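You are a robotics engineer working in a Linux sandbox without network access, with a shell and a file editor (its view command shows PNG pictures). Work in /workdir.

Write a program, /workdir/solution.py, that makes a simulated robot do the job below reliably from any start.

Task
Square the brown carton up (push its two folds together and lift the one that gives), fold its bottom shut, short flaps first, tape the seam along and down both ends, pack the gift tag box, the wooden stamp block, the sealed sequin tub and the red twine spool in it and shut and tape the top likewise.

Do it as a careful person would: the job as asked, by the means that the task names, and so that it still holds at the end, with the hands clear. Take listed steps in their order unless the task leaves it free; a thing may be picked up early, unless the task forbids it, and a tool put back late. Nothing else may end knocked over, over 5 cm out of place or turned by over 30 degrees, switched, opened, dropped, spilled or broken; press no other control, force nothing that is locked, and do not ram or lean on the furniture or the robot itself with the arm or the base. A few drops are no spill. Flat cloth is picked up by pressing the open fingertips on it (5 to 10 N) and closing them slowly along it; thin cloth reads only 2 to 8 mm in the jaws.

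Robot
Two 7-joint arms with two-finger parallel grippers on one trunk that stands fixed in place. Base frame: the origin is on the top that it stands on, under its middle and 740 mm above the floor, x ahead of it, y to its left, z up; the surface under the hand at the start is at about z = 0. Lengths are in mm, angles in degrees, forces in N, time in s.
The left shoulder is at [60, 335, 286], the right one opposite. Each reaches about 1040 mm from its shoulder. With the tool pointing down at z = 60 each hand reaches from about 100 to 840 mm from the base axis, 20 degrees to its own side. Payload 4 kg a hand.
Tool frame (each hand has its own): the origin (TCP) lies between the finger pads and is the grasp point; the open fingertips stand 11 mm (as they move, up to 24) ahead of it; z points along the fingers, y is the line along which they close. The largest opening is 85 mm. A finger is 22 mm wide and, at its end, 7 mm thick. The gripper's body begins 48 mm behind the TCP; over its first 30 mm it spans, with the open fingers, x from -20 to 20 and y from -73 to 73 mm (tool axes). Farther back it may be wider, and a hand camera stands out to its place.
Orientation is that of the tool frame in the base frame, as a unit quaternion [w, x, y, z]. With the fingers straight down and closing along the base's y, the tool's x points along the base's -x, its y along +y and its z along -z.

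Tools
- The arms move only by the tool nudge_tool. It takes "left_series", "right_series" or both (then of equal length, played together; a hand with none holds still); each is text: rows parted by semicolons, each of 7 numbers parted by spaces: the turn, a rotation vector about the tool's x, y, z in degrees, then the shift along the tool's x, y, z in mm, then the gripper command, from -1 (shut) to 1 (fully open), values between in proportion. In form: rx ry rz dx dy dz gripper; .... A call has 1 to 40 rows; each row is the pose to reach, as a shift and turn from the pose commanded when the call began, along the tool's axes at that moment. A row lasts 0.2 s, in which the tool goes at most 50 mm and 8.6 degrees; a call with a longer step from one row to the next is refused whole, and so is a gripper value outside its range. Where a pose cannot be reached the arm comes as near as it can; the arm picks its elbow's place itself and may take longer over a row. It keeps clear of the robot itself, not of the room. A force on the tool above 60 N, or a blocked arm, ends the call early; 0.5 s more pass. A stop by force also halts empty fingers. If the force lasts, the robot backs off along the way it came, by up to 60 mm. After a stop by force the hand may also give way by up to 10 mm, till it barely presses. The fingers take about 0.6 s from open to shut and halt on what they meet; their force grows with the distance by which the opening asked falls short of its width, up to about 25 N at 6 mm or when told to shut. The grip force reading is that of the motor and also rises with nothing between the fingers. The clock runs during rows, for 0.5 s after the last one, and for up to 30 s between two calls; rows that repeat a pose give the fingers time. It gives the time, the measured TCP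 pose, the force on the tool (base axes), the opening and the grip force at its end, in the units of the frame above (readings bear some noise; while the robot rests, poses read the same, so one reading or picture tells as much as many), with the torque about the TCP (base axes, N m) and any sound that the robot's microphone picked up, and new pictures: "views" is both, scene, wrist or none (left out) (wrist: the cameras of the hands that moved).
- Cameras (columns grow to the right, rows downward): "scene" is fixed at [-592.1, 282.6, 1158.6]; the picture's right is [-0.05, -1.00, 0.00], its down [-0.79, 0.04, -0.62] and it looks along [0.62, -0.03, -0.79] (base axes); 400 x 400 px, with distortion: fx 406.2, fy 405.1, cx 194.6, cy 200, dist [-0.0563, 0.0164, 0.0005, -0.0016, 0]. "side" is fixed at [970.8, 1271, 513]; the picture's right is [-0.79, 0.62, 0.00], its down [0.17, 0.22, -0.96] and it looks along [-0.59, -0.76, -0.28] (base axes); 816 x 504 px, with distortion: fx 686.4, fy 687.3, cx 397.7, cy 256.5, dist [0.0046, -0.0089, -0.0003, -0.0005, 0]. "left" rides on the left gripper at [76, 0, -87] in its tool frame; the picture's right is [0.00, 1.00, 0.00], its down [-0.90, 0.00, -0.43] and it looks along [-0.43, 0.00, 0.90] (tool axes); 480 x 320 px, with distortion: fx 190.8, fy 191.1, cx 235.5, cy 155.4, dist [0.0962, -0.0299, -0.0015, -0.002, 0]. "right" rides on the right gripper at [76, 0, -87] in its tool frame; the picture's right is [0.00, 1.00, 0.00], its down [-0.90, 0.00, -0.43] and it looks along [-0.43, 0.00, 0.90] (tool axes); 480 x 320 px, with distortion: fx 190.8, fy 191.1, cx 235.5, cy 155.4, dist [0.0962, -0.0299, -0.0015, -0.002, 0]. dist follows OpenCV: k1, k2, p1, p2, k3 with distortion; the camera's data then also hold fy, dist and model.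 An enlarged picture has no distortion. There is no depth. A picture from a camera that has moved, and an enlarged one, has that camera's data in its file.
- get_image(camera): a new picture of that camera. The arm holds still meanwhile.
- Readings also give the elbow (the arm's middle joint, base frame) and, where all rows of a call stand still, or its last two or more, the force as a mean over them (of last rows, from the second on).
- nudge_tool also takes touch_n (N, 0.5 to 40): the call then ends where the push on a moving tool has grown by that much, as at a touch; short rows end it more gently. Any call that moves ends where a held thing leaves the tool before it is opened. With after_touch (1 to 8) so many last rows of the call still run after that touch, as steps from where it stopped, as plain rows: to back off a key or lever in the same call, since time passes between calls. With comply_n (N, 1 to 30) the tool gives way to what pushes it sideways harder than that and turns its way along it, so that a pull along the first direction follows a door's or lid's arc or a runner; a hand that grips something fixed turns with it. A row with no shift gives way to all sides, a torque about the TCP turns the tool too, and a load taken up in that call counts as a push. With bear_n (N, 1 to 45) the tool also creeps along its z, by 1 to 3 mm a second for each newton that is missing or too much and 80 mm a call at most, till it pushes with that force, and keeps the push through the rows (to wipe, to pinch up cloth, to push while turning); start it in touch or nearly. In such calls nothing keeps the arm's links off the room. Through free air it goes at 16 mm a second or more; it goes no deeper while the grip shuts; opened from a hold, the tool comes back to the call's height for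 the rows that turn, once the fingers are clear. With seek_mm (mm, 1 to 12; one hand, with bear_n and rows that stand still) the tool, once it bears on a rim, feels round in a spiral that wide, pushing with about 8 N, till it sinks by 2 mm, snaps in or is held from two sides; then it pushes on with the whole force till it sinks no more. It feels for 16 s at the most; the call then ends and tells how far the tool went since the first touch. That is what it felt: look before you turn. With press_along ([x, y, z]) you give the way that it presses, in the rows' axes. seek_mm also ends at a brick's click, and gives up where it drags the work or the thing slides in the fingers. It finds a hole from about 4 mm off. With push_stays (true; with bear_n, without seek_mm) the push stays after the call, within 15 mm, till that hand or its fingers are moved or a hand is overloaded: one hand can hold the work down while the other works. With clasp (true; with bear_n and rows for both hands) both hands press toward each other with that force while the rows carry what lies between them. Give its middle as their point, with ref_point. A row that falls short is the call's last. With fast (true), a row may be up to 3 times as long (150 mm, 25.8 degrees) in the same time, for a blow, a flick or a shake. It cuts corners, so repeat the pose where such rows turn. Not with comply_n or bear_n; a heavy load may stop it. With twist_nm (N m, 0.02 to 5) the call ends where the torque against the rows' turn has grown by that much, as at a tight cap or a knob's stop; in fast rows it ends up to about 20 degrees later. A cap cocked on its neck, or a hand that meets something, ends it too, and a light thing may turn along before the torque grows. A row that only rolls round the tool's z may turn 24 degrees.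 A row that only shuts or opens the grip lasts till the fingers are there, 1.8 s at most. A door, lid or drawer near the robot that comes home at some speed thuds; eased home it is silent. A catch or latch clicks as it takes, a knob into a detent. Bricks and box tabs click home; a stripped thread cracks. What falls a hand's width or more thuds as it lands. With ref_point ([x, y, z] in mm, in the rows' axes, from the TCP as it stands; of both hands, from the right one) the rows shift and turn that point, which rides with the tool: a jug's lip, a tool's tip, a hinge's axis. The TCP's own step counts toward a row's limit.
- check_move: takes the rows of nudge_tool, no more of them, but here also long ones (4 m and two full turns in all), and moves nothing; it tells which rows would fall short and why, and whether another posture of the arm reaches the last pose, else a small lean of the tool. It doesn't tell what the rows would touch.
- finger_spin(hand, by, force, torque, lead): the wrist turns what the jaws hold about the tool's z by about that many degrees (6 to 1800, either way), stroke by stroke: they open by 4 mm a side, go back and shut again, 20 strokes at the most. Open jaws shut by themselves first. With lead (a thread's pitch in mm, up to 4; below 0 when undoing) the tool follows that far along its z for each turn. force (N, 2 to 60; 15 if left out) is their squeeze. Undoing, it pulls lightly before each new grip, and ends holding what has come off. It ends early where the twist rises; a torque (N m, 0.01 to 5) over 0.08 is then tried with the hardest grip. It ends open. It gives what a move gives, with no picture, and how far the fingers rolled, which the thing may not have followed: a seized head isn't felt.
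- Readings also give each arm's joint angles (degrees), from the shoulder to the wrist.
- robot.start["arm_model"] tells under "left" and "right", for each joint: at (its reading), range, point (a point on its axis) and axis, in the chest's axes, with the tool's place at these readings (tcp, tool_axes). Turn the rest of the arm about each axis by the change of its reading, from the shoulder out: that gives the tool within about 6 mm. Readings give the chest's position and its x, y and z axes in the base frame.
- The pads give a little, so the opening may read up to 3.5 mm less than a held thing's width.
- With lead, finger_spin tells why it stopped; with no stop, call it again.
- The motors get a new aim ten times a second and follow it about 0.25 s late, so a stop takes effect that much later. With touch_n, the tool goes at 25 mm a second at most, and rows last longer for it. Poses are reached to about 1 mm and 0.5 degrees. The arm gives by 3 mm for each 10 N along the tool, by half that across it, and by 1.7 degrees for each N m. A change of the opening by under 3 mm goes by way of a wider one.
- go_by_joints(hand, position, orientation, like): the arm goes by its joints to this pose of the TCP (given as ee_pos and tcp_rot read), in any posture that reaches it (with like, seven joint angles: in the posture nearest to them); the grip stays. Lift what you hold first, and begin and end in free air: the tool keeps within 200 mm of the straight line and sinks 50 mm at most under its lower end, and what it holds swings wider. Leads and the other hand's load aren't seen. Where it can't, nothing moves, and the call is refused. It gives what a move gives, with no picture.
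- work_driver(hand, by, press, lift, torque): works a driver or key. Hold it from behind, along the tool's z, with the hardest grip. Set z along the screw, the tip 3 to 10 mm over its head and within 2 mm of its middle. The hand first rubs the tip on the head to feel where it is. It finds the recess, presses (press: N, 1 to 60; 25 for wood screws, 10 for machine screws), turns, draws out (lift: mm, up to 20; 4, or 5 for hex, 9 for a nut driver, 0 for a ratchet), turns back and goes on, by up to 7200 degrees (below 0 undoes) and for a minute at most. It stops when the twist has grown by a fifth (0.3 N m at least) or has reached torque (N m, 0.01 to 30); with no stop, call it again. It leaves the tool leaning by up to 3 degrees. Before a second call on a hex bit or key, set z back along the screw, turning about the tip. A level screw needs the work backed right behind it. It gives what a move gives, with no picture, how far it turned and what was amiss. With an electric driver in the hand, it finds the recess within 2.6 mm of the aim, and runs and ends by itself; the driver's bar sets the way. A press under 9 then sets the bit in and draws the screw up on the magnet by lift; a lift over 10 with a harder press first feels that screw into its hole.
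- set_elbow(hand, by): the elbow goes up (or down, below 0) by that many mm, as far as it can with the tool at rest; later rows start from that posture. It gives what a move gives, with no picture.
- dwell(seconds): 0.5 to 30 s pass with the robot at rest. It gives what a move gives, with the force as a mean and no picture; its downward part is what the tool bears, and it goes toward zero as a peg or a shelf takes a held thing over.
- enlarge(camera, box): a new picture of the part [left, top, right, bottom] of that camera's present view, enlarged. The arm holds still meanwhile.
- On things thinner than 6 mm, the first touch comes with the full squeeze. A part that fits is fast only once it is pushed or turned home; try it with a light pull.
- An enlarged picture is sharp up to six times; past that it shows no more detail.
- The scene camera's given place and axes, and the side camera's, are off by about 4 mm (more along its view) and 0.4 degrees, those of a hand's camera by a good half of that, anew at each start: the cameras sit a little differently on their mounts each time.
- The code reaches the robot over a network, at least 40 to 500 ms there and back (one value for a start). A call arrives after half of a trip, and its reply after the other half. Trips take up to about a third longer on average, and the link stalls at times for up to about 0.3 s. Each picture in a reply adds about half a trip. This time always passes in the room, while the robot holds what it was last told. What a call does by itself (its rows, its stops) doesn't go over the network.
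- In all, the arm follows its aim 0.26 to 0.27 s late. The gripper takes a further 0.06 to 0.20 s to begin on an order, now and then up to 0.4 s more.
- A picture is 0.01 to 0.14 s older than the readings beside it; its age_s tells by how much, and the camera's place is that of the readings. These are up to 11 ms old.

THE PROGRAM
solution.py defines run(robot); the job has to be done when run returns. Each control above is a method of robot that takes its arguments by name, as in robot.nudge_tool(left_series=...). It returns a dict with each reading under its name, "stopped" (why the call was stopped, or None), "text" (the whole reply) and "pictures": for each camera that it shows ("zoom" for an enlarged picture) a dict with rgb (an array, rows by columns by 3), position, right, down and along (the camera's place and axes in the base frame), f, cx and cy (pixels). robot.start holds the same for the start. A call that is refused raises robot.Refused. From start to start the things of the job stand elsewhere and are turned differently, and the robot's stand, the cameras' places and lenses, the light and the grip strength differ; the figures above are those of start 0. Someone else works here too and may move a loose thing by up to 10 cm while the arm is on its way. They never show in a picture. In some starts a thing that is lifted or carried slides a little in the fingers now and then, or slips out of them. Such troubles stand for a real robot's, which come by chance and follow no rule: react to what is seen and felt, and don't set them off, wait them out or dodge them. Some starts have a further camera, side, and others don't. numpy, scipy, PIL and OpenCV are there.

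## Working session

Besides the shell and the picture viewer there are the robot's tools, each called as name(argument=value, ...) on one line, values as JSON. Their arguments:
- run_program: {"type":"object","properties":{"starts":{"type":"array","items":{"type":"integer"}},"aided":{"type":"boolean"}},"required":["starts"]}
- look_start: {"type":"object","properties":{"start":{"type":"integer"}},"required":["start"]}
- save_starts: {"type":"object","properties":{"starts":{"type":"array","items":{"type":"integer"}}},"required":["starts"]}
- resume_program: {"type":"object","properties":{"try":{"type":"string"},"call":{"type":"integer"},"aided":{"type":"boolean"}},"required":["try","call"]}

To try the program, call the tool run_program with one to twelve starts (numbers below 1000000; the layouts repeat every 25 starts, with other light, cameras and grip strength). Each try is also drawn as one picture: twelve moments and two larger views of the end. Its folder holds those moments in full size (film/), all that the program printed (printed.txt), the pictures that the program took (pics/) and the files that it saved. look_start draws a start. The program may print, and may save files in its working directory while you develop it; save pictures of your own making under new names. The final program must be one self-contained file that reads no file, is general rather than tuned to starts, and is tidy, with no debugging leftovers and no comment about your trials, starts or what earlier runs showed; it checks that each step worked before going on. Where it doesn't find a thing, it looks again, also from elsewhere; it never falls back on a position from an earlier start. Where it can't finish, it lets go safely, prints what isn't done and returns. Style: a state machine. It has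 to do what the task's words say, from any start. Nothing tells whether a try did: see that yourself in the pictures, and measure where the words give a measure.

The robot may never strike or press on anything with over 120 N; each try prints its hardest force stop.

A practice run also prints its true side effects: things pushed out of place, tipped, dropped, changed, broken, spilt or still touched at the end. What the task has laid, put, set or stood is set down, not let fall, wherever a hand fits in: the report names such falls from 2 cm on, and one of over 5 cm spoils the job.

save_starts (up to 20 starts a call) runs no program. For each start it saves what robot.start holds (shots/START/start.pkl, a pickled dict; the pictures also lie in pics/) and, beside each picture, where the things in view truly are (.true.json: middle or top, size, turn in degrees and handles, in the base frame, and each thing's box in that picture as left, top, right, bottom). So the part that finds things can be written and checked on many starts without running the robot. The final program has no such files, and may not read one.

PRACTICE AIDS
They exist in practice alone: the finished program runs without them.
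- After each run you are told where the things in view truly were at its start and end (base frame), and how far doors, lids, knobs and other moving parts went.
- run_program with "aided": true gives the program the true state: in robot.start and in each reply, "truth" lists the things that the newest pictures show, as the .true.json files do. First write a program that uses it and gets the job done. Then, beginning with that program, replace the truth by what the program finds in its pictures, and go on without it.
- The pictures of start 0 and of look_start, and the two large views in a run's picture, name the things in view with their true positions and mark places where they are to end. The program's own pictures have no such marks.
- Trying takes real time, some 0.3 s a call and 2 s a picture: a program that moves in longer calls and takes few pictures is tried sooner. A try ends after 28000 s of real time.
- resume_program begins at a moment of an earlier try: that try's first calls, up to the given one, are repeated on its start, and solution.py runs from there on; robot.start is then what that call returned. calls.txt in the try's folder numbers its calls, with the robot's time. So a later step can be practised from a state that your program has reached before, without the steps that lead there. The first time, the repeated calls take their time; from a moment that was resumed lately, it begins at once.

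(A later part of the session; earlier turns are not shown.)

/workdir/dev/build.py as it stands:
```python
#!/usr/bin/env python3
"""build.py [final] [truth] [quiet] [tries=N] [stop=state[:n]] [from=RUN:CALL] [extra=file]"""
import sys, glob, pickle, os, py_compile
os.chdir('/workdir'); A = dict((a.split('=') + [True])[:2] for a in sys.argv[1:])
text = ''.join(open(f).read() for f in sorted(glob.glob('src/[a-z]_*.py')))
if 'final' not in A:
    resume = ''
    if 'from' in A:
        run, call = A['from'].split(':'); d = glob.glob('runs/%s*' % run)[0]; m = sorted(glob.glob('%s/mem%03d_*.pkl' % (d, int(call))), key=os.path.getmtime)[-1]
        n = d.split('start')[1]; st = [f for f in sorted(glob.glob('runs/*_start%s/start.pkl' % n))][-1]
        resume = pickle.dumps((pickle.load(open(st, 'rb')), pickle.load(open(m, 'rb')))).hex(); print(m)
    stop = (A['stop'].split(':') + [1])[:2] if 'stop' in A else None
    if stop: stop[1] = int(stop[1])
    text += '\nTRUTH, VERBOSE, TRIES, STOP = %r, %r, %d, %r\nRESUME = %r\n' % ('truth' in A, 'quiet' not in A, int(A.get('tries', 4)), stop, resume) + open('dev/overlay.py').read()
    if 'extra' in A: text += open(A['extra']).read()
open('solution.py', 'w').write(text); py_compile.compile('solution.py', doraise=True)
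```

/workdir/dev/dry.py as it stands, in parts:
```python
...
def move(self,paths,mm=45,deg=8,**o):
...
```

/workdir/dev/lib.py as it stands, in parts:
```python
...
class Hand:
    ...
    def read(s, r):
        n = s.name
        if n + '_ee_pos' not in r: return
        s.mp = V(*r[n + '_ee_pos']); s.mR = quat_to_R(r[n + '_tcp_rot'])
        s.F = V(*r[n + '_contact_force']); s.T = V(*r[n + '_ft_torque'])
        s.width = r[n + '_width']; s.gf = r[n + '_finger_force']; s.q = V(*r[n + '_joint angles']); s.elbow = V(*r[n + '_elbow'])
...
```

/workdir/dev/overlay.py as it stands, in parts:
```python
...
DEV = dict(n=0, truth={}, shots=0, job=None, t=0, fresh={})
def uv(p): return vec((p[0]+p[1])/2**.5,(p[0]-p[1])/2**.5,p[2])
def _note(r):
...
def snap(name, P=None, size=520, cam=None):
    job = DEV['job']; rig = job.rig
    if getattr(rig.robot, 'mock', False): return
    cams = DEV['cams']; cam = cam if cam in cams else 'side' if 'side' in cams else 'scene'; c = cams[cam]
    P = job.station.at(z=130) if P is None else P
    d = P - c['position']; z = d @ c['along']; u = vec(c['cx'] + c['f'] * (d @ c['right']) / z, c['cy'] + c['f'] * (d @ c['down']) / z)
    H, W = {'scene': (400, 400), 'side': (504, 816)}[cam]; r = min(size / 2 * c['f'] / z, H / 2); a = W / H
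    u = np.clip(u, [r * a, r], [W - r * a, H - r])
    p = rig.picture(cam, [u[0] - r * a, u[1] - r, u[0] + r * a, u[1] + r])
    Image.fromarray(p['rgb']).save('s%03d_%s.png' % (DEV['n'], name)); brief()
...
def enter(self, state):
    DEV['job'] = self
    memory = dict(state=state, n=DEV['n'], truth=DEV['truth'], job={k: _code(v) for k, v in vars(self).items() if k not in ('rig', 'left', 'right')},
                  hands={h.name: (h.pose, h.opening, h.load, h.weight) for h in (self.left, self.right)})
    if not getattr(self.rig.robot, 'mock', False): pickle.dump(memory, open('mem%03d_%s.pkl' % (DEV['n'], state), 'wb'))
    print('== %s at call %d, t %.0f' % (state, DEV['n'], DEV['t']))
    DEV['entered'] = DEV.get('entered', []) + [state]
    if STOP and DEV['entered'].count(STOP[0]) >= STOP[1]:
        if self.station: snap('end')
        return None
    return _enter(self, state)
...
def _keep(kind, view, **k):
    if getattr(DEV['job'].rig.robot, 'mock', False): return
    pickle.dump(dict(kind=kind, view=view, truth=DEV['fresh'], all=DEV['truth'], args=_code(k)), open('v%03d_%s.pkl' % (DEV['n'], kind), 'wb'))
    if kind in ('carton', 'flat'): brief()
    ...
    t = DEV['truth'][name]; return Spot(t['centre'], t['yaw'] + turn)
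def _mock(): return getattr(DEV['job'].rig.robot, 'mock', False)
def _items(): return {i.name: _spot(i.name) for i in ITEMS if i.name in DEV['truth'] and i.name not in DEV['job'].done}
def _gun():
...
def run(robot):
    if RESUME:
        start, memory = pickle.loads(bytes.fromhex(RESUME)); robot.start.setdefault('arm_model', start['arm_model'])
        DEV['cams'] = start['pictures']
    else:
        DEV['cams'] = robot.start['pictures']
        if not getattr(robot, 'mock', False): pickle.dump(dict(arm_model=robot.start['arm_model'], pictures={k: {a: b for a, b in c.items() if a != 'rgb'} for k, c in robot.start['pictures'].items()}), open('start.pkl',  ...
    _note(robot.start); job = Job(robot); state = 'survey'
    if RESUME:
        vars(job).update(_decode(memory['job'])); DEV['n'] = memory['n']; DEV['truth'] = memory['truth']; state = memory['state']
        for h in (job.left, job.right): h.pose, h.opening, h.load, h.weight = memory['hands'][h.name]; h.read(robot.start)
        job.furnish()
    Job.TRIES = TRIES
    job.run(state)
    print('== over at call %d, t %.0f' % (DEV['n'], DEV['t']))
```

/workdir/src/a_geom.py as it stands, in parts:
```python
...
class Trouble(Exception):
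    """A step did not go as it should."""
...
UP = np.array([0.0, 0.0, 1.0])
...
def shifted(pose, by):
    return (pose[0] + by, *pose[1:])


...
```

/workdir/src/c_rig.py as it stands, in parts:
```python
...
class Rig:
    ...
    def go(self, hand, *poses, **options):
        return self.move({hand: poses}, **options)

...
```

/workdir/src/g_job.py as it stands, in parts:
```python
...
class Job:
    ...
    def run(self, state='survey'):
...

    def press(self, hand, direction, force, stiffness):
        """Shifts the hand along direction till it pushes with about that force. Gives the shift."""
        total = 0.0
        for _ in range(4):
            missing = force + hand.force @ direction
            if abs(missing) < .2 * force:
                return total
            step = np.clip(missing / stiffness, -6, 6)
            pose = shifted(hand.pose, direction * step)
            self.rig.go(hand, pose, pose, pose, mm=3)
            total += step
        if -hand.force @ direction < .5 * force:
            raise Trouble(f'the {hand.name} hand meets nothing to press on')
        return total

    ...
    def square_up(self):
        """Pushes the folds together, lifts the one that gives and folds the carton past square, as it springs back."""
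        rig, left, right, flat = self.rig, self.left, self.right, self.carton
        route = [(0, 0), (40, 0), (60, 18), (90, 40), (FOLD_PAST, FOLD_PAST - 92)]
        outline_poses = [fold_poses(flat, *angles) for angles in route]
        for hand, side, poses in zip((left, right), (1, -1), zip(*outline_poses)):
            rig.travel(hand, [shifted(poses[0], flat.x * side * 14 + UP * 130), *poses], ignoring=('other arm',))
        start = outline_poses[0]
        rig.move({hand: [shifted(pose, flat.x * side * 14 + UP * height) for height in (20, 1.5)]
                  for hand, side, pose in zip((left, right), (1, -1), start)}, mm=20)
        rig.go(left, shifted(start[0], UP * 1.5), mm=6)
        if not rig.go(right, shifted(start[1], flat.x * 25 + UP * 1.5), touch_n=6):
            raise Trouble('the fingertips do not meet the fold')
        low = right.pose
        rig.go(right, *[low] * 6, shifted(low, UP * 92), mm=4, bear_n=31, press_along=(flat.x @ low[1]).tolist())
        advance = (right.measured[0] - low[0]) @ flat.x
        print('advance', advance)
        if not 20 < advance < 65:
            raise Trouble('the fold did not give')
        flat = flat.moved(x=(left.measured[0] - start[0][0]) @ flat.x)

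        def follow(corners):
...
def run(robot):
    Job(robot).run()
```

View /workdir/runs/045_start13/film.png

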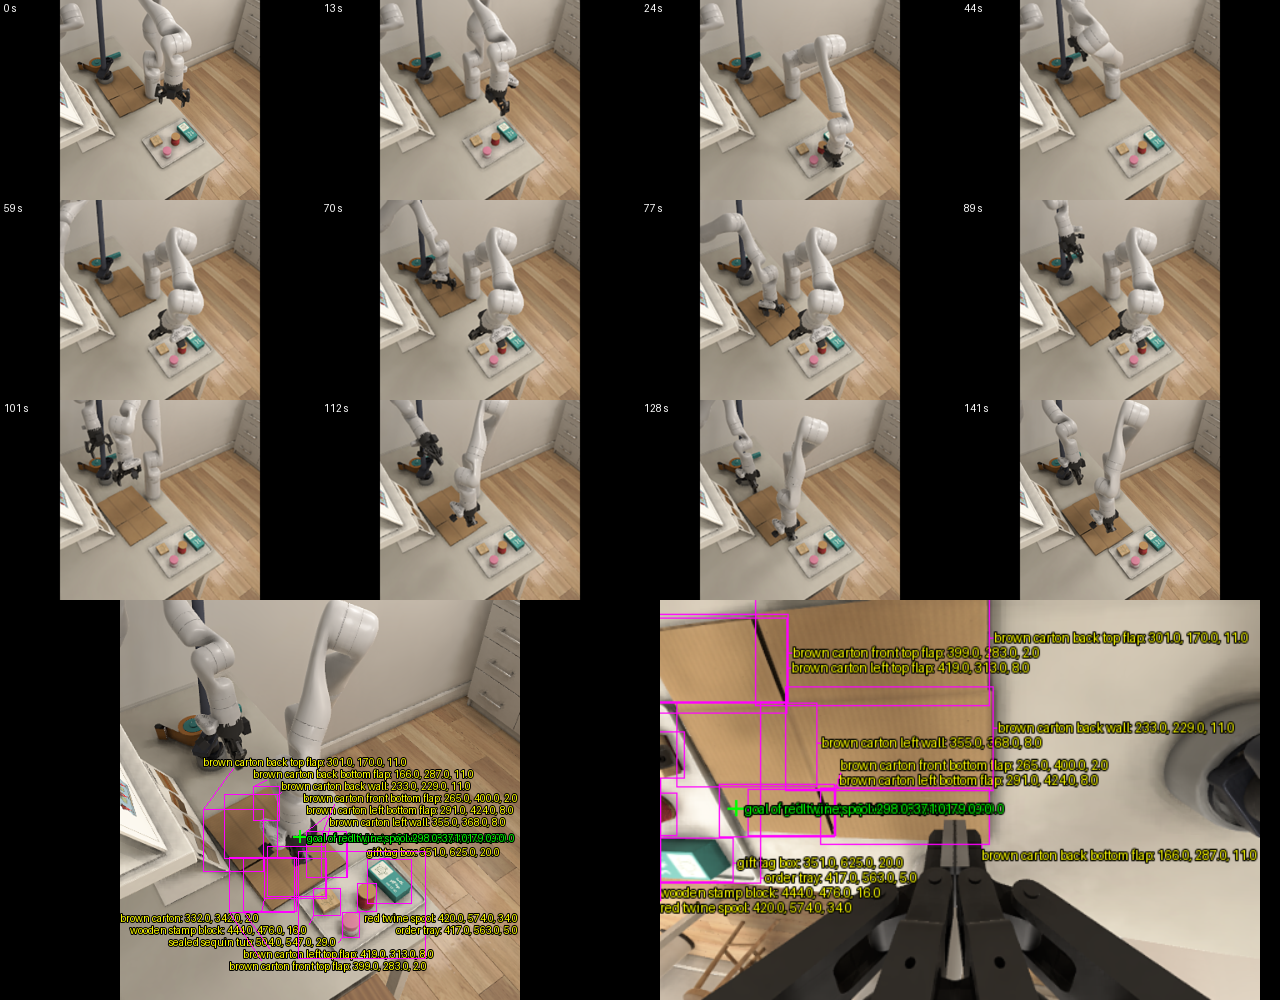

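```bash
cd /workdir; ls runs/044_start13 runs/024_start13 runs/042_start13 | head -40; find / -name "mem0*.pkl" -o -name "v0*.pkl" 2>/dev/null | head; ls -la /workdir /workdir/pics | head -30; grep -n "pickle\|\.save(" dev/lib*.py | head; head -40 runs/024_start13/printed.txt | cut -c1-200
```

```text
runs/024_start13:
calls.txt
film.png
p110_40.pkl
p110_40.png
p115_58.pkl
p115_58.png
p130_65.pkl
p130_65.png
p45_12.pkl
p45_12.png
p70_32.pkl
p70_32.png
p90_0.pkl
p90_0.png
p95_15.pkl
p95_15.png
p95_48.pkl
p95_48.png
printed.txt
r1.pkl
r1.png
r3.pkl
r3.png
solution.py

runs/042_start13:
a2.pkl
a2.png
calls.txt
film.png
printed.txt
solution.py

runs/044_start13:
calls.txt
f123.pkl
f123.png
f60.pkl
f60.png
/workdir:
total 104
drwxr-xr-x  9 agent agent  4096 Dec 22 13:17 .
drwxr-xr-x 22 root  root   4096 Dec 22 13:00 ..
drwxr-xr-x  2 agent agent  4096 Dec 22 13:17 __pycache__
drwxr-xr-x  2 agent agent  4096 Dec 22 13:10 dev
drwxr-xr-x  2 agent agent  4096 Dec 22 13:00 pics
drwxr-xr-x 48 agent agent  4096 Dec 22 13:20 runs
drwxr-xr-x 32 agent agent  4096 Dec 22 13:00 shots
-rw-r--r--  1 agent agent 64633 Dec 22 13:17 solution.py
drwxr-xr-x  2 agent agent  4096 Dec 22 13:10 src
drwxr-xr-x  3 agent agent  4096 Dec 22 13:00 start0

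/workdir/pics:
total 8
drwxr-xr-x 2 agent agent 4096 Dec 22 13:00 .
drwxr-xr-x 9 agent agent 4096 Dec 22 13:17 ..
dev/lib.py:97:            import pickle
dev/lib.py:98:            Image.fromarray(p['rgb']).save(name + '.png'); pickle.dump(p, open(name + '.pkl', 'wb'))
dev/lib.py:326:    import pickle
dev/lib.py:327:    b = Bot(robot); st = pickle.loads(bytes.fromhex(START_HEX)); b.cams = st['pictures']
dev/lib0.py:97:            import pickle
dev/lib0.py:98:            Image.fromarray(p['rgb']).save(name + '.png'); pickle.dump(p, open(name + '.pkl', 'wb'))
dev/lib2.py:15:    import pickle
dev/lib2.py:16:    b = Bot(robot); st = pickle.loads(bytes.fromhex(START_HEX)); b.cams = st['pictures']
[367.1 389.2  25. ] [364.7 386.9  26.4] [108.5 121.3 101.9] [111.5 119.5 101.9]
#37 t57 l [359.8 382.2  73.4] err 2.7/0.5 F [14.9 18.1  4.1] w 42.5 q [ -2  24   9 134  -7  21 -30]  
#37 t57 r [110.8 118.8 101.3] err 4.1/0.8 F [-17.  -21.6  15.2] w 42.5 q [ -74  -40 -140   99  -31   55   -6]  
    brown carton [278, 298, 26] yaw -134 tilt 13, left wall=46.2, right wall=46.1
#39 t60 l [338.1 361.6 144.4] err 6.1/1.5 F [6.5 9.3 5.5] w 42.5 q [ -2  13   9 128  -6  42 -32]  
#39 t60 r [122.  131.8 111.1] err 7.9/0.9 F [-5.7 -5.9  5.4] w 41.9 q [ -75  -40 -139   98  -31   55   -5]  
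    brown carton [266, 286, 63] yaw -133 tilt 34, left wall=79.6, right wall=79.5
#41 t64 l [311.6 333.5 188.9] err 8.6/2.1 F [ 2.1  1.8 -0.5] w 42.5 q [ -4  10   8 122 -11  60 -29]  
#41 t64 r [131.  138.4 127.5] err 4.0/1.3 F [-3.  -1.7  1.6] w 41.6 q [ -75  -39 -138   95  -30   58   -6]  
    brown carton [253, 271, 86] yaw -133 tilt 50, left wall=101.9, right wall=101.9
#43 t66 l [298.8 319.8 209.1] err 2.5/0.2 F [ 6.   4.6 -7. ] w 42.2 q [ -4   8   8 121 -12  66 -29]  
#43 t66 r [145.3 153.8 150.9] err 8.3/4.2 F [-6.1 -7.4 13.8] w 41.6 q [ -76  -38 -137   93  -28   58   -7]  
    brown carton [250, 268, 96] yaw -133 tilt 60, left wall=120.2, right wall=120.2
#45 t69 l [288.4 307.9 221.6] err 9.8/1.2 F [15.  18.1 -9.6] w 42.2 q [ -2   5   7 122 -11  67 -32]  
#45 t69 r [153.1 161.8 156.7] err 4.0/4.7 F [-14.8 -16.9   8.2] w 41.6 q [ -76  -38 -137   91  -28   59   -7]  
    brown carton [243, 260, 105] yaw -133 tilt 63, left wall=135.1, right wall=135
#47 t72 l [332.7 355.  165.2] err 1.5/0.7 F [0.5 0.  0.5] w 42.4 q [ -8  18  10 118 -13  60 -21]  
#47 t72 r [167.  174.5 157.9] err 4.3/0.5 F [-0.5 -0.5  0.2] w 41.6 q [ -81  -42 -138   83  -29   67   -6]  
    brown carton [264, 283, 75] yaw -133 tilt 42, left wall=113, right wall=113
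#49 t76 l [363.3 386.   79.2] err 2.4/0.7 F [0.8 0.4 0.6] w 42.0 q [-13  32   9 117 -17  49 -13]  
#49 t76 r [180.5 191.3 166.3] err 0.6/0.5 F [-0.3 -1.5  1.4] w 42.1 q [ -83  -44 -138   77  -29   71   -6]  
    brown carton [273, 292, 2] yaw -133 tilt 0, left wall=86.9, right wall=86.9
#51 t78 l [371.8 395.2  33.3] err 10.0/2.3 F [ 2.7  8.5 23.9] w 43.8 q [-15  40   8 114 -18  45 -10]  
#51 t78 r [194.9 207.2 168.1] err 4.7/0.7 F [-6.4 -7.   3. ] w 42.1 q [ -87  -46 -140   72  -29   74   -6]  
    brown carton [275, 294, 2] yaw -133 tilt 0, left wall=92.2, right wall=92.2
#53 t81 l [377.4 400.5  29.9] err 4.0/0.7 F [-2.7 -2.3  6.6] w 43.8 q [-15  40   8 114 -18  44 -10]  
#53 t81 r [170.9 181.1 168.1] err 0.1/0.4 F [0.  0.6 0.2] w 41.8 q [ -82  -42 -138   80  -29   70   -6]  
    brown carton [275, 294, 2] yaw -133 tilt 0, left wall=83, right wall=83
#55 t83 r [156.5 165.5 208.4] err 1.4/0.4 F [-0.3  0.  -0.2] w 41.8 q [ -80  -37 -137   81  -26   73   -8]  
    brown carton [275, 294, 2] yaw -133 tilt 0, left wall=83, right wall=83
```

```bash
cd /workdir; for r in 020 021 022 023 024; do echo == $r; grep -n "def run" -A28 runs/${r}_start13/solution.py | cut -c1-220 | tail -32; done | tail -120
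```

```text
== 020
325:def run(robot):
326-    b = Bot(robot); w=true_world(b); L,R_=b.L,b.R
327-    c,yaw,ex=carton(b)
328-    P=c+ex*60+heading(yaw+90)*30; R=down(yaw+180)
329-    D=xy(365,0)-c
330-    w.travel(R_,P+UP*150,R,then=[(P+UP*20,R),(P+D+UP*20,R),(P+D+UP*80,R),(c+D+ex*285+UP*80,R),(c+D+ex*285+UP*25,R)])
331-    b.go(R_, P+UP*35)
332-    b.go(R_, P+UP*10, touch_n=8)
333-    b.play({R_:[(R_.p,R_.R,1)]*4},bear_n=10); z=R_.p[2]
334-    b.play({R_:b.path(R_,(P+D+UP*z,R),mm=15,deg=4)},bear_n=10)
335-    snap(b,'a1')
336-    b.go(R_, R_.p+UP*60)
337-    c,yaw,ex=carton(b); print(uv(c))
338-    b.go(R_, c+ex*280+UP*80, down(yaw+180),0)
339-    b.go(R_, c+ex*280+UP*24)
340-    Rl=down(yaw+180); b.go(L,g=0)
341-    w.travel(L,c-ex*128+UP*150,Rl,then=[(c-ex*128+UP*20,Rl)])
342-    b.go(L,c-ex*128+UP*24)
343-    b.go(R_, R_.p-ex*30, touch_n=4)
344-    snap(b,'a2')
345-    P=V(200,280,80)
346-    for n in (12,20,28,36):
347-        b.play({R_:[(R_.p,R_.R,0)]*3},bear_n=n,press_along=(R_.R.T@-ex).tolist()); print('   L',L.mp,L.F)
348-        snap(b,'p%d'%n,P)
== 021
325:def run(robot):
326-    b = Bot(robot); w=true_world(b); L,R_=b.L,b.R
327-    c,yaw,ex=carton(b)
328-    P=c+ex*60+heading(yaw+90)*30; R=down(yaw+180)
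329-    D=xy(388,-5)-c
330-    w.travel(R_,P+UP*150,R,then=[(P+UP*20,R),(P+D+UP*20,R),(P+D+UP*80,R),(c+D+ex*285+UP*80,R),(c+D+ex*280+UP*25,R)],width=43)
331-    b.go(R_, P+UP*35)
332-    b.go(R_, P+UP*10, touch_n=8)
333-    b.play({R_:[(R_.p,R_.R,1)]*4},bear_n=10); z=R_.p[2]
334-    b.play({R_:b.path(R_,(P+D+UP*z,R),mm=15,deg=4)},bear_n=10)
335-    snap(b,'a1')
336-    b.go(R_, R_.p+UP*60)
337-    c,yaw,ex=carton(b); print(uv(c))
338-    b.go(R_, c+ex*280+UP*80, down(yaw+180),0)
339-    b.go(R_, c+ex*280+UP*24)
340-    Rl=down(yaw+180); b.go(L,g=0)
341-    w.travel(L,c-ex*128+UP*150,Rl,then=[(c-ex*128+UP*20,Rl)])
342-    b.go(L,c-ex*128+UP*24)
343-    b.go(R_, R_.p-ex*30, touch_n=4)
344-    snap(b,'a2')
345-    P=V(200,280,80)
346-    for n in (12,20,28,36):
347-        b.play({R_:[(R_.p,R_.R,0)]*3},bear_n=n,press_along=(R_.R.T@-ex).tolist()); print('   L',L.mp,L.F)
348-        snap(b,'p%d'%n,P)
== 022
326:def run(robot):
327-    b,w=resumed(robot,26); L,R_=b.L,b.R; L.g=R_.g=0
328-    ex=heading(-133); P=V(200,230,80)
329-    for k,n in enumerate((30,30,30,30,30)):
330-        b.play({R_:b.path(R_,(R_.p+UP*15,),mm=4)},bear_n=n,press_along=(R_.R.T@-ex).tolist()); print('   L',L.mp,L.F)
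331-        snap(b,'p%d'%k,P)
== 023
326:def run(robot):
327-    b,w=resumed(robot,36); L,R_=b.L,b.R; L.g=R_.g=0
328-    ex=heading(-134); P=V(200,230,80)
329-    H=V(281,300,3)+ex*110
330-    def at(th,r=150): return H+ex*(r*math.cos(math.radians(th))+14)+UP*(r*math.sin(math.radians(th))+15)
331-    print(at(34),R_.p)
332-    off=(R_.p-at(34)); off-=ex*(off@ex); off[2]=0
333-    def arc(a,e): b.play({R_:[(at(t,148)+off,R_.R,0) for t in np.linspace(a,e,int(abs(e-a)/4)+2)[1:]]})
334-    arc(34,55); print('   L',L.mp,L.F); snap(b,'p55',P)
335-    arc(55,75); print('   L',L.mp,L.F); snap(b,'p75',P)
336-    b.go(R_,R_.p+ex*40+UP*10,mm=5); snap(b,'r1',P)
337-    b.go(R_,R_.p+ex*20+UP*20,mm=5); snap(b,'r2',P)
338-    b.call('dwell',seconds=10); snap(b,'r3',P)
== 024
327:def run(robot):
328-    b,w=resumed(robot,36); L,R_=b.L,b.R; L.g=R_.g=0
329-    ex=heading(-134); P=V(200,230,150)
330-    H=V(281,300,3)+ex*110
331-    cs=lambda a:(math.cos(math.radians(a)),math.sin(math.radians(a)))
332-    def at(th,al):
333-        c,s=cs(al); l=H+220*(-c*ex+s*UP)-ex*14+UP*22
334-        c,s=cs(th-al); r=H+150*(c*ex+s*UP)+ex*14+UP*15
335-        return l,r
336-    l,r=at(34,0); print(l,L.p,r,R_.p); ey=np.cross(UP,ex); ol=ey*((L.p-l)@ey); orr=ey*((R_.p-r)@ey)
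337-    RL,RR=L.R.copy(),R_.R.copy(); state=[34,0,0]
338-    def arc(th,al,tilt=0,sq=2):
339-        n=int(max(abs(th-state[0]),abs(al-state[1]),abs(tilt-state[2]))/3)+1; rl=[];rr=[]
340-        for k in range(1,n+1):
341-            t,a,ti=np.array(state)+(V(th,al,tilt)-state)*k/n; l,r=at(t,a); Q=rot(ey,-ti)
342-            rl.append((l-UP*18+Q@UP*18+ol+ex*sq,Q@RL,0)); rr.append((r+orr-ex*sq,RR,0))
343-        b.play({L:rl,R_:rr}); state[:]=th,al,tilt; snap(b,'p%d_%d'%(th,al),P,600)
344-    arc(45,12,0,5); arc(70,32,5,3); arc(95,48,15); arc(115,58,20); arc(130,65,20); arc(110,40,20); arc(95,15,20); arc(90,0,20)
345-    b.go2((L.p-ex*15+UP*5,),(R_.p+ex*40,),mm=5); snap(b,'r1',P,600)
346-    b.go(R_,R_.p+ex*20+UP*40); b.call('dwell',seconds=10); snap(b,'r3',P,600)
```

```bash
cd /workdir; ls -la --time-style=full-iso runs/045_start*/printed.txt runs/045_start*/film.png runs/045_start*/solution.py; head -45 runs/045_start13/printed.txt | cut -c1-150
```

```text
-rw-r--r-- 1 agent agent 1175800 1970-01-01 00:00:00.000000000 +0000 runs/045_start0/film.png
-rw-r--r-- 1 agent agent    5345 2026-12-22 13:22:07.813393261 +0000 runs/045_start0/printed.txt
-rw-r--r-- 1 agent agent   64633 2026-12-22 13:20:25.535400748 +0000 runs/045_start0/solution.py
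-rw-r--r-- 1 agent agent 1171154 1970-01-01 00:00:00.000000000 +0000 runs/045_start13/film.png
-rw-r--r-- 1 agent agent    5805 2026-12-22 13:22:18.232738806 +0000 runs/045_start13/printed.txt
-rw-r--r-- 1 agent agent   64633 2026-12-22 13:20:05.322193211 +0000 runs/045_start13/solution.py
-rw-r--r-- 1 agent agent 1241108 1970-01-01 00:00:00.000000000 +0000 runs/045_start7/film.png
-rw-r--r-- 1 agent agent    5608 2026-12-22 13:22:22.132738631 +0000 runs/045_start7/printed.txt
-rw-r--r-- 1 agent agent   64633 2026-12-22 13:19:57.954300134 +0000 runs/045_start7/solution.py
== survey at call 0, t 0
#1 t1 n l [621.7 -77.8 380.1] F [ 0.8  0.1 -1.2] w85 [   0    7   31   87   -4   88 -148] 
#2 t3 n l [433.   12.2 436.6] F [ 0.8 -0.6  0. ] w85 [  14  -10   12   92   -5   95 -156] 
#3 t5 g l [432.3  13.8 436.5] F [-0.6  0.1 -0.3] w85 [ -11   -9   -8   91   -8   96 -151] 
#4 t7 n l [282.3  13.5 432.4] F [-0.9 -0.1  0.7] w85 [  -2  -17  -28   95   -8  100 -161] 
#5 t9 g l [283.   14.3 433.1] F [-0.6  0.3 -0.1] w85 [ -21  -21  -36   95  -12  102 -151] 
== clear_tray at call 6, t 9
#7 t13 n l [ 625.3 -103.3  292.6] F [ 0.  -0.4 -0.3] w85 [ -38    9   -9  100    1   72 -106] 
#8 t14 g l [ 626.4 -102.7  292.9] F [ 0.8 -0.4  0. ] w85 [ -43    9  -14   99    2   72 -107] 
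#10 t16 n l [ 725.  -100.1  138.7] F [ 0.4 -0.2 -0.5] w25 [ -42   32  -12   98    8   51 -108] 
#11 t18 n l [ 723.9 -100.9   45.2] F [-1.1 -0.7  0.6] w25 [ -41   41  -10  104   12   37 -111] 
#12 t19 n l [ 724.9 -102.6   29.8] F [0.3 0.1 0.6] w25 [ -40   42  -10  104   12   34 -112] 
#13 t21 n l [ 725.  -102.6   30.1] F [ 1.5  0.1 -0.2] w3 [ -40   42  -10  104   12   34 -112] 
#14 t23 n l [ 785.3 -102.2   30.2] F [-1.8 -0.5  3.1] w3 [ -41   48  -10   90   11   43 -108] 
#15 t24 n l [ 785.2 -102.2   29.1] F [0.5 0.4 0.7] w24 [ -41   48  -10   91   11   43 -108] 
#16 t26 n l [ 785.5 -102.6  139.7] F [-0.2  0.1  1. ] w24 [ -42   38  -12   86    9   58 -107] 
#17 t28 n l [ 686.2 -102.8  293.1] F [-0.1 -0.1  0.2] w85 [ -44   17  -15   89    4   74 -106] 
== clear_tray at call 18, t 28
== place_flat at call 18, t 28
#19 t38 n l [344.3  -2.3 194.8] F [-0.5  1.2 -0.4] w85 [  6  35 -82 130  42  87   8] 
#20 t42 n l [161.2 -59.8 293.5] F [-1.   0.   0.4] w85 [  20   52 -138  122   33   99   60] 
#21 t44 g l [159.9 -60.2 293.1] F [ 0.4  0.4 -0.5] w85 [   4   41 -133  122   29   89   79] 
#23 t53 n l [663.1  75.2 297.9] F [-0.1  0.3  0.2] w85 [-32  44 -36  55   9 106 -25] 
#24 t54 n l [716.4  27.1 310.9] F [ 0.8 -0.6  0.1] w85 [-36  44 -32  49  10 108 -35] 
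#25 t59 n r [323.1 352.6 326.2] F [1.5 0.4 0. ] w85 [-75 -43 -84  99 -40  50 -65] 
#26 t61 g r [323.1 354.5 327.1] F [-0.2  0.4  0.4] w85 [-76 -33 -97  99 -21  43 -80] 
#27 t65 n r [182.1 -41.4 152.5] F [ 0.6 -0.4  0.3] w85 [ -67  -39 -132   92  -30   60  -61] 
#28 t67 g r [183.8 -40.6 154.1] F [ 0.6 -0.2  0.3] w85 [ -79  -34 -153   92  -16   56  -73] 
#29 t68 n r [159.3 -61.2 148.5] F [-0.6  1.  -0.3] w85 [ -76  -35 -151   92  -19   58  -70] 
#30 t69 g r [159.9 -59.5 149.5] F [-0.2  0.2 -0.6] w85 [ -78  -35 -155   92  -17   57  -72] 
#31 t70 n r [159.7 -59.6  30.7] F [0.8 0.  0.3] w85 [ -77  -47 -152   97  -29   44  -61] 
#32 t72 n r [159.9 -60.5  23.5] F [ 0.6 -0.6  1. ] w85 [ -78  -47 -154   98  -29   42  -61] stopped in row 1 (right hand): touch
#33 t74 n r [160.  -60.6  23. ] F [-2.3  2.1 11.8] w86 [ -78  -47 -154   97  -29   42  -61] 
#34 t77 n r [355.5  -2.4  23. ] F [-4.2 -0.6  9.9] w86 [ -97  -60 -150   66  -30   61  -52] 
#35 t79 n r [354.6   1.2 146.2] F [-0.6  0.1 -0.4] w85 [ -96  -52 -148   61  -26   74  -55] 
#36 t83 n r [270.5 -38.1 293.9] F [ 0.8 -1.1 -0.7] w85 [ -83  -25 -149   82  -17   60   19] 
#37 t84 g r [269.9 -36.8 292. ] F [ 0.1 -0.6  0. ] w85 [ -73  -29 -130   82  -29   63   28] 
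#38 t87 n r [190.6 -15.9 304.7] F [-0.4  0.2 -0.4] w85 [ -62  -18 -138   93   -4   57   75] 
#39 t89 g r [189.9 -15.7 303. ] F [-0.5  0.2 -0.1] w85 [ -47  -26 -111   93  -21   60   89] 
#40 t92 n r [135.6  13.8 311. ] F [-0.3 -0.3  0.6] w85 [ -36  -13 -116  102    0   57  123] 
#41 t94 g r [136.   13.5 310.7] F [-0.3 -0.4  0.3] w85 [-27 -22 -97 101 -15  59 137] 
#42 t95 n r [116.2  27.2 309.8] F [-0.6  0.5  1.5] w85 [-19 -15 -97 105  -5  56 147] 
#43 t96 g r [116.6  27.1 309.9] F [0.4 0.1 0.2] w85 [-18 -20 -91 105 -11  58 154] 
== place_flat at call 43, t 96
#44 t99 n l [356.6  -2.2 291.9] F [0.  0.6 0. ] w85 [-34 -17 -39 119 -11  75 -46] 
```

```bash
cd /workdir; python3 - <<'E'
import re
s=open('dev/overlay.py').read()
s=s.replace("getattr(rig.robot, 'mock', False)","_mock()").replace("getattr(self.rig.robot, 'mock', False)","_mock()").replace("getattr(DEV['job'].rig.robot, 'mock', False): return\n","_mock(): return\n").replace("def _mock(): return getattr(DEV['job'].rig.robot, 'mock', False)","def _mock(): return DEV.get('mock', False)").replace("getattr(robot, 'mock', False)","_mock()")
s=s.replace("def run(robot):\n","def run(robot):\n    DEV['mock'] = type(robot).__name__ == 'Mock'\n")
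s=s.replace("def uv(p):","""import builtins
def print(*a, loud=False):
    if _mock() or loud or (a and isinstance(a[0], str) and not a[0].startswith(('#', '==', ' ')) and ': ' in a[0]): builtins.print(*a)
    if not _mock():
        with open('log.txt', 'a') as f: builtins.print(*a, file=f)
def uv(p):""",1)
s=s.replace("print('== over at call %d, t %.0f' % (DEV['n'], DEV['t']))","print('== over at call %d, t %.0f' % (DEV['n'], DEV['t']), DEV['entered'][-1], loud=True)")
open('dev/overlay.py','w').write(s)
s=open('src/g_job.py').read()
old=s[s.index("        rig.move({hand: [shifted(pose, flat.x * side * 14 + UP * height) for height in (20, 1.5)]"):s.index("        low = right.pose")]
new='''        for hand, side, pose in zip((left, right), (1, -1), start):
            self.feel_bench(hand, shifted(pose, flat.x * side * 14))
        rig.go(left, shifted(left.pose, flat.x * -14), mm=6)
        if not rig.go(right, shifted(right.pose, flat.x * 40), touch_n=6):
            raise Trouble('the fingertips do not meet the fold')
'''
s=s.replace(old,new)
s=s.replace('''    def press(self, hand''','''    def feel_bench(self, hand, pose):
        """Lowers the fingertips to the bench under the pose, and leaves them just over it."""
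        self.rig.go(hand, shifted(pose, UP * 8))
        if not self.rig.go(hand, shifted(pose, UP * -14), touch_n=2):
            raise Trouble('the fingertips do not meet the bench')
        self.rig.go(hand, shifted(hand.measured, UP * 1.5))

    def press(self, hand''')
open('src/g_job.py','w').write(s)
E
grep -n "mock" dev/overlay.py | cut -c1-140; python3 dev/build.py truth tries=1 stop=fold_shut
```

```text
10:    if _mock() or loud or (a and isinstance(a[0], str) and not a[0].startswith(('#', '==', ' ')) and ': ' in a[0]): builtins.print(*a)
11:    if not _mock():
45:    if _mock(): return
58:    if not _mock(): pickle.dump(memory, open('mem%03d_%s.pkl' % (DEV['n'], state), 'wb'))
67:    if _mock(): return
72:def _mock(): return DEV.get('mock', False)
80:def true_flat(view, guess): return guess if _mock() else _spot('brown carton', 180)
81:def true_tray(view, guess): return (guess, DEV['job'].items) if _mock() else (_spot('order tray'), _items())
82:def true_item(view, item, guess): return guess if _mock() else _spot(item.name)
83:def true_gun(view, guess): return guess if _mock() else _gun()
85:    if _mock(): return guess
93:        if real is None or TRUTH or _mock(): return true(view, *a)
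98:    DEV['mock'] = type(robot).__name__ == 'Mock'
104:        if not _mock(): pickle.dump(dict(arm_model=robot.start['arm_model'], pictures={k: {a: b for a, b in c.items() if a != 'rgb'} for
```

run_program(starts=[13,0], aided=true)

```text
start 13: the program ran to its end; ended at 197 s after 87 calls; force stops 0; side effects: order tray was pushed out of place; picture: runs/046_start13/film.png
truly, at the start (base frame, mm): brown carton middle [113.0, 198.0, 2.0], turned -135.0 degrees; gift tag box middle [307.0, 579.0, 20.0], turned 48.0 degrees; brown carton inside top [82.0, 230.0, 79.0], turned -135.0 degrees; wooden stamp block middle [396.0, 427.0, 16.0], turned 41.0 degrees; sealed sequin tub middle [458.0, 497.0, 29.0], turned 45.0 degrees; red twine spool middle [375.0, 526.0, 34.0], turned -135.0 degrees; carton leaflet middle [325.0, -14.0, 133.0], turned -135.0 degrees; order tray middle [371.0, 515.0, 5.0], turned 45.0 degrees
truly, at the end (base frame, mm): brown carton middle [348.0, 352.0, 2.0], turned -134.0 degrees; gift tag box middle [356.0, 633.0, 20.0], turned 50.0 degrees; brown carton inside top [316.0, 384.0, 79.0], turned -134.0 degrees; wooden stamp block middle [450.0, 483.0, 16.0], turned 43.0 degrees; sealed sequin tub middle [510.0, 555.0, 29.0], turned 47.0 degrees; red twine spool middle [425.0, 582.0, 34.0], turned -133.0 degrees; brown carton left wall middle [373.0, 378.0, 11.0], turned to 3.9 degrees (shut 90.0, open 0.0); brown carton back wall middle [244.0, 245.0, 16.0], turned to 176.1 degrees (shut 90.0, open 0.0); brown carton right wall middle [219.0, 220.0, 7.0], turned to 3.9 degrees (shut 90.0, open 0.0); brown carton left bottom flap middle [312.0, 437.0, 11.0], turned to 0.0 degrees (shut 90.0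, open 0.0); brown carton left top flap middle [434.0, 318.0, 11.0], turned to 0.0 degrees (shut 90.0, open 0.0); brown carton back top flap middle [307.0, 183.0, 16.0], turned to 0.0 degrees (shut 90.0, open 0.0); brown carton right bottom flap middle [158.0, 280.0, 7.0], turned to -0.0 degrees (shut 90.0, open 0.0); brown carton back bottom flap middle [180.0, 307.0, 16.0], turned to 0.0 degrees (shut 90.0, open 0.0); brown carton front bottom flap middle [285.0, 414.0, 2.0], turned to 0.1 degrees (shut 90.0, open 0.0); brown carton front top flap middle [412.0, 290.0, 2.0], turned to 0.1 degrees (shut 90.0, open 0.0)
truly, parts that move: brown carton left top flap turns from 90 (shut) to 0 (open) degrees: 0 at the start, 0 to 0.1 on the way, 0 at the end; brown carton left wall turns from 90 (shut) to 0 (open) degrees: 2 at the start, 2 to 7.6 on the way, 3.9 at the end; brown carton front top flap turns from 90 (shut) to 0 (open) degrees: 0 at the start, 0 to 0.1 on the way, 0.1 at the end; brown carton left bottom flap turns from 90 (shut) to 0 (open) degrees: 0 at the start, 0 to 0.1 on the way, 0 at the end; brown carton front bottom flap turns from 90 (shut) to 0 (open) degrees: 0 at the start, 0 to 0.1 on the way, 0.1 at the end; brown carton back top flap turns from 90 (shut) to 0 (open) degrees: 0 at the start, 0 to 0 on the way, 0 at the end; brown carton back wall turns from 90 (shut) to 0 (open) degrees: 178 at the start, 172.4 to 178 on the way, 176.1 at the end; brown carton back bottom flap turns from 90 (shut) to 0 (open) degrees: 0 at the start, 0 to 0 on the way, 0 at the end
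roll: the hands find no hold on the carton
== over at call 87, t 197 roll

start 0: the program ran to its end; ended at 155 s after 83 calls; force stops 0; side effects: order tray was pushed out of place; picture: runs/046_start0/film.png
truly, at the start (base frame, mm): brown carton middle [171.0, 193.0, 2.0], turned -127.0 degrees; gift tag box middle [254.0, 456.0, 20.0], turned 63.0 degrees; brown carton inside top [135.0, 219.0, 79.0], turned -127.0 degrees; wooden stamp block middle [378.0, 331.0, 16.0], turned 56.0 degrees; sealed sequin tub middle [421.0, 414.0, 29.0], turned 60.0 degrees; red twine spool middle [332.0, 421.0, 34.0], turned -120.0 degrees; carton leaflet middle [384.0, -11.0, 133.0], turned -144.0 degrees; order tray middle [332.0, 410.0, 5.0], turned 60.0 degrees; brown carton back top flap middle [151.0, 19.0, 11.0], turned to 0.0 degrees (shut 90.0, open 0.0)
truly, at the end (base frame, mm): brown carton middle [354.0, 325.0, 2.0], turned -135.0 degrees; gift tag box middle [361.0, 602.0, 20.0], turned 63.0 degrees; brown carton inside top [322.0, 357.0, 79.0], turned -135.0 degrees; wooden stamp block middle [485.0, 478.0, 16.0], turned 56.0 degrees; sealed sequin tub middle [528.0, 561.0, 29.0], turned 60.0 degrees; red twine spool middle [439.0, 569.0, 34.0], turned -120.0 degrees; brown carton left wall middle [379.0, 350.0, 11.0], turned to 4.1 degrees (shut 90.0, open 0.0); brown carton back wall middle [248.0, 220.0, 16.0], turned to 175.9 degrees (shut 90.0, open 0.0); brown carton right wall middle [223.0, 195.0, 7.0], turned to 4.1 degrees (shut 90.0, open 0.0); brown carton left top flap middle [439.0, 290.0, 11.0], turned to 0.0 degrees (shut 90.0, open 0.0); brown carton left bottom flap middle [319.0, 410.0, 11.0], turned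 to 0.0 degrees (shut 90.0, open 0.0); brown carton back top flap middle [310.0, 157.0, 16.0], turned to 0.0 degrees (shut 90.0, open 0.0); brown carton right bottom flap middle [163.0, 255.0, 7.0], turned to -0.0 degrees (shut 90.0, open 0.0); brown carton back bottom flap middle [185.0, 283.0, 16.0], turned to 0.0 degrees (shut 90.0, open 0.0); brown carton front top flap middle [416.0, 262.0, 2.0], turned to 0.1 degrees (shut 90.0, open 0.0); brown carton front bottom flap middle [291.0, 388.0, 2.0], turned to 0.1 degrees (shut 90.0, open 0.0)
truly, parts that move: brown carton back top flap turns from 90 (shut) to 0 (open) degrees: 0 at the start, 0 to 0 on the way, 0 at the end; brown carton left wall turns from 90 (shut) to 0 (open) degrees: 2 at the start, 2 to 41.3 on the way, 4.1 at the end; brown carton left top flap turns from 90 (shut) to 0 (open) degrees: 0 at the start, 0 to 0 on the way, 0 at the end; brown carton front top flap turns from 90 (shut) to 0 (open) degrees: 0 at the start, 0 to 0.1 on the way, 0.1 at the end; brown carton left bottom flap turns from 90 (shut) to 0 (open) degrees: 0 at the start, 0 to 0 on the way, 0 at the end; brown carton front bottom flap turns from 90 (shut) to 0 (open) degrees: 0 at the start, 0 to 0.1 on the way, 0.1 at the end; brown carton back wall turns from 90 (shut) to 0 (open) degrees: 178 at the start, 138.8 to 178 on the way, 175.9 at the end; brown carton back bottom flap turns from 90 (shut) to 0 (open) degrees: 0 at the start, 0 to 0 on the way, 0 at the end
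roll: the hands find no hold on the carton
== over at call 83, t 155 roll
```

```bash
cd /workdir; for s in 13 0; do sed -n '/== square_up/,/== roll/p' runs/046_start$s/log.txt | tail -22 | cut -c1-150; done; ls runs/046_start13
```

```text
#51 t115 g r [355.4 -39.6 414.8] F [-0.1 -0.8 -0.1] w0 [ -50  -22 -116  106   86   -4   97] 
#52 t119 n r [125.8  -5.  156.3] F [ 0.3 -1.   0.5] w0 [ -47  -36 -114  110  142  -50   84] 
#53 t121 g r [125.4  -4.9 156.3] F [ 1.1 -0.9  0.2] w0 [ -61  -26 -139  111  163  -42   65] 
#54 t122 n l [547.1  -5.3  36.2] F [-0.6  0.   0.7] w0 [-32  36 -28 128  40  26  16] 
#55 t124 n l [547.2  -5.6  23.9] F [-0.6  0.1  0.8] w0 [-30  38 -26 128  42  23  14] stopped in row 1 (left hand): touch
#56 t125 n l [547.8  -4.7  25.6] F [ 0.3 -0.3  0. ] w0 [-30  37 -26 128  42  23  14] 
#57 t127 n r [124.9  -4.6  33.4] F [ 0.4 -0.6 -0.3] w0 [ -68  -40 -147  118  142  -23   82] 
#58 t128 n r [124.4  -4.9  24.1] F [-0.8  0.4  0.7] w0 [ -72  -41 -152  118  146  -20   78] stopped in row 1 (right hand): touch
#59 t130 n r [126.1  -4.9  25.4] F [-0.6  0.7 -0.2] w0 [ -72  -41 -152  118  146  -20   79] 
#60 t131 n l [533.9  -5.2  26.4] F [-0.2 -0.2 -1. ] w0 [-28  36 -25 130  42  22  12] 
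#61 t133 n r [148.2  -4.4  25.4] F [-0.3 -0.1  0.2] w0 [ -72  -42 -148  115  142  -24   85] stopped in row 1 (right hand): touch
#62 t140 n r [179.4  -6.4 115.7] F [-28.1  -0.1   6.6] w0 [ -69  -37 -137  103  150  -46   81] 
advance 31.18340905032674
#63 t146 n l [485.8  -4.5 172.8] F [0.4 0.2 0.5] w0 [-53  37 -53 108   9  71  41] 
#63 t146 n r [334.8  -3.7 174.1] F [-0.1  0.  -0.7] w0 [ -82  -43 -136   79  151  -56   83] 
#64 t153 d l [485.9  -4.5 172.7] F [0.8 0.9 0.6] w0 [-53  37 -52 108   9  71  41] 
#64 t153 d r [334.3  -3.  174.6] F [-0.1 -0.1 -0.2] w0 [ -82  -43 -136   79  151  -56   83] 
#65 t157 n l [553.2  -5.5  30.8] F [-6.9 -3.1 48.4] w0 [-45  49 -40 111  26  48  36] 
#65 t157 n r [300.3  -3.7 164.1] F [0.3 0.7 0.6] w0 [ -80  -42 -135   83  151  -57   83] 
#66 t160 n l [585.3  -4.  192.1] F [-0.1  0.5 -0.2] w0 [-52  35 -49  97  15  73  44] 
#66 t160 n r [249.3  -3.8 224.1] F [-0.4  0.1 -0.4] w0 [ -72  -34 -130   87  155  -62   79] 
== roll at call 66, t 160
#49 t87 g r [310.8 -58.7 386.1] F [-0.1  0.7 -0.1] w0 [ -42  -22 -110  110   92   -5  103] 
#50 t90 n r [123.8  18.2 157.2] F [ 0.2 -0.1  0.9] w0 [ -45  -39 -106  113  137  -53   93] 
#51 t91 g r [124.8  18.3 156.2] F [ 0.4  0.4 -0.3] w0 [ -57  -27 -130  113  157  -42   74] 
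#52 t92 n l [547.2  19.7  39.2] F [-0.8  0.1 -0.5] w0 [-27  36 -27 125  37  27  16] 
#53 t94 n l [546.1  18.7  24. ] F [-0.3 -0.4  1.8] w0 [-25  38 -24 126  39  24  14] stopped in row 1 (left hand): touch
#54 t95 n l [547.7  18.8  23.9] F [-0.1  0.   0.4] w0 [-25  38 -24 125  39  24  14] 
#55 t96 n r [123.7  17.   32.6] F [-0.1  0.1 -0.5] w0 [ -71  -40 -147  120  140  -22   87] 
#56 t97 n r [124.1  17.6  24.3] F [0.1 0.  1.3] w0 [ -72  -40 -149  121  138  -20   89] stopped in row 1 (right hand): touch
#57 t98 n r [124.9  18.   26.2] F [ 0.4  0.3 -0.1] w0 [ -72  -40 -149  121  139  -20   89] 
#58 t99 n l [533.6  18.5  24. ] F [-0.2 -0.1  0.9] w0 [-23  37 -23 128  40  22  12] 
#59 t101 n r [141.8  17.7  25.9] F [ 0.2 -0.4 -0.1] w0 [ -74  -41 -148  118  139  -22   90] stopped in row 1 (right hand): touch
#60 t107 n r [201.7  17.2 120. ] F [-17.5   1.3   9.5] w0 [ -71  -37 -135  105  149  -43   85] 
advance 59.96265504461924
#61 t113 n l [483.3  18.9 173.3] F [-0.6 -0.3 -0.6] w0 [-48  37 -50 106   7  71  40] 
#61 t113 n r [321.   19.2 163.8] F [-0.8  0.5 -0.2] w0 [ -83  -43 -135   83  149  -57   87] 
#62 t120 d l [483.4  19.  173.1] F [-0.1 -1.3  0.6] w0 [-48  37 -50 106   7  71  40] 
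#62 t120 d r [320.7  19.1 164. ] F [ 0.6  0.2 -0.7] w0 [ -83  -43 -135   83  149  -56   88] 
#63 t124 n l [552.2  18.6  30.2] F [-6.6 -4.3 43.5] w0 [-40  48 -37 110  23  47  36] 
#63 t124 n r [298.   19.8 164.6] F [-0.6 -0.3 -1.1] w0 [ -81  -41 -134   86  150  -56   87] 
#64 t126 n l [584.4  19.  192.6] F [-0.7  0.1 -0.4] w0 [-47  35 -46  95  13  73  43] 
#64 t126 n r [248.9  19.7 223.9] F [ 0.6 -0.1  0.5] w0 [ -73  -33 -130   90  155  -60   82] 
== roll at call 64, t 126
calls.txt
film
film.png
log.txt
mem000_survey.pkl
mem006_clear_tray.pkl
mem018_clear_tray.pkl
mem018_place_flat.pkl
mem040_place_flat.pkl
mem043_square_up.pkl
mem066_roll.pkl
pics
printed.txt
solution.py
start.pkl
v006_layout.pkl
v009_tray.pkl
v018_tray.pkl
v022_flat.pkl
v043_flat.pkl
v073_carton.pkl
```

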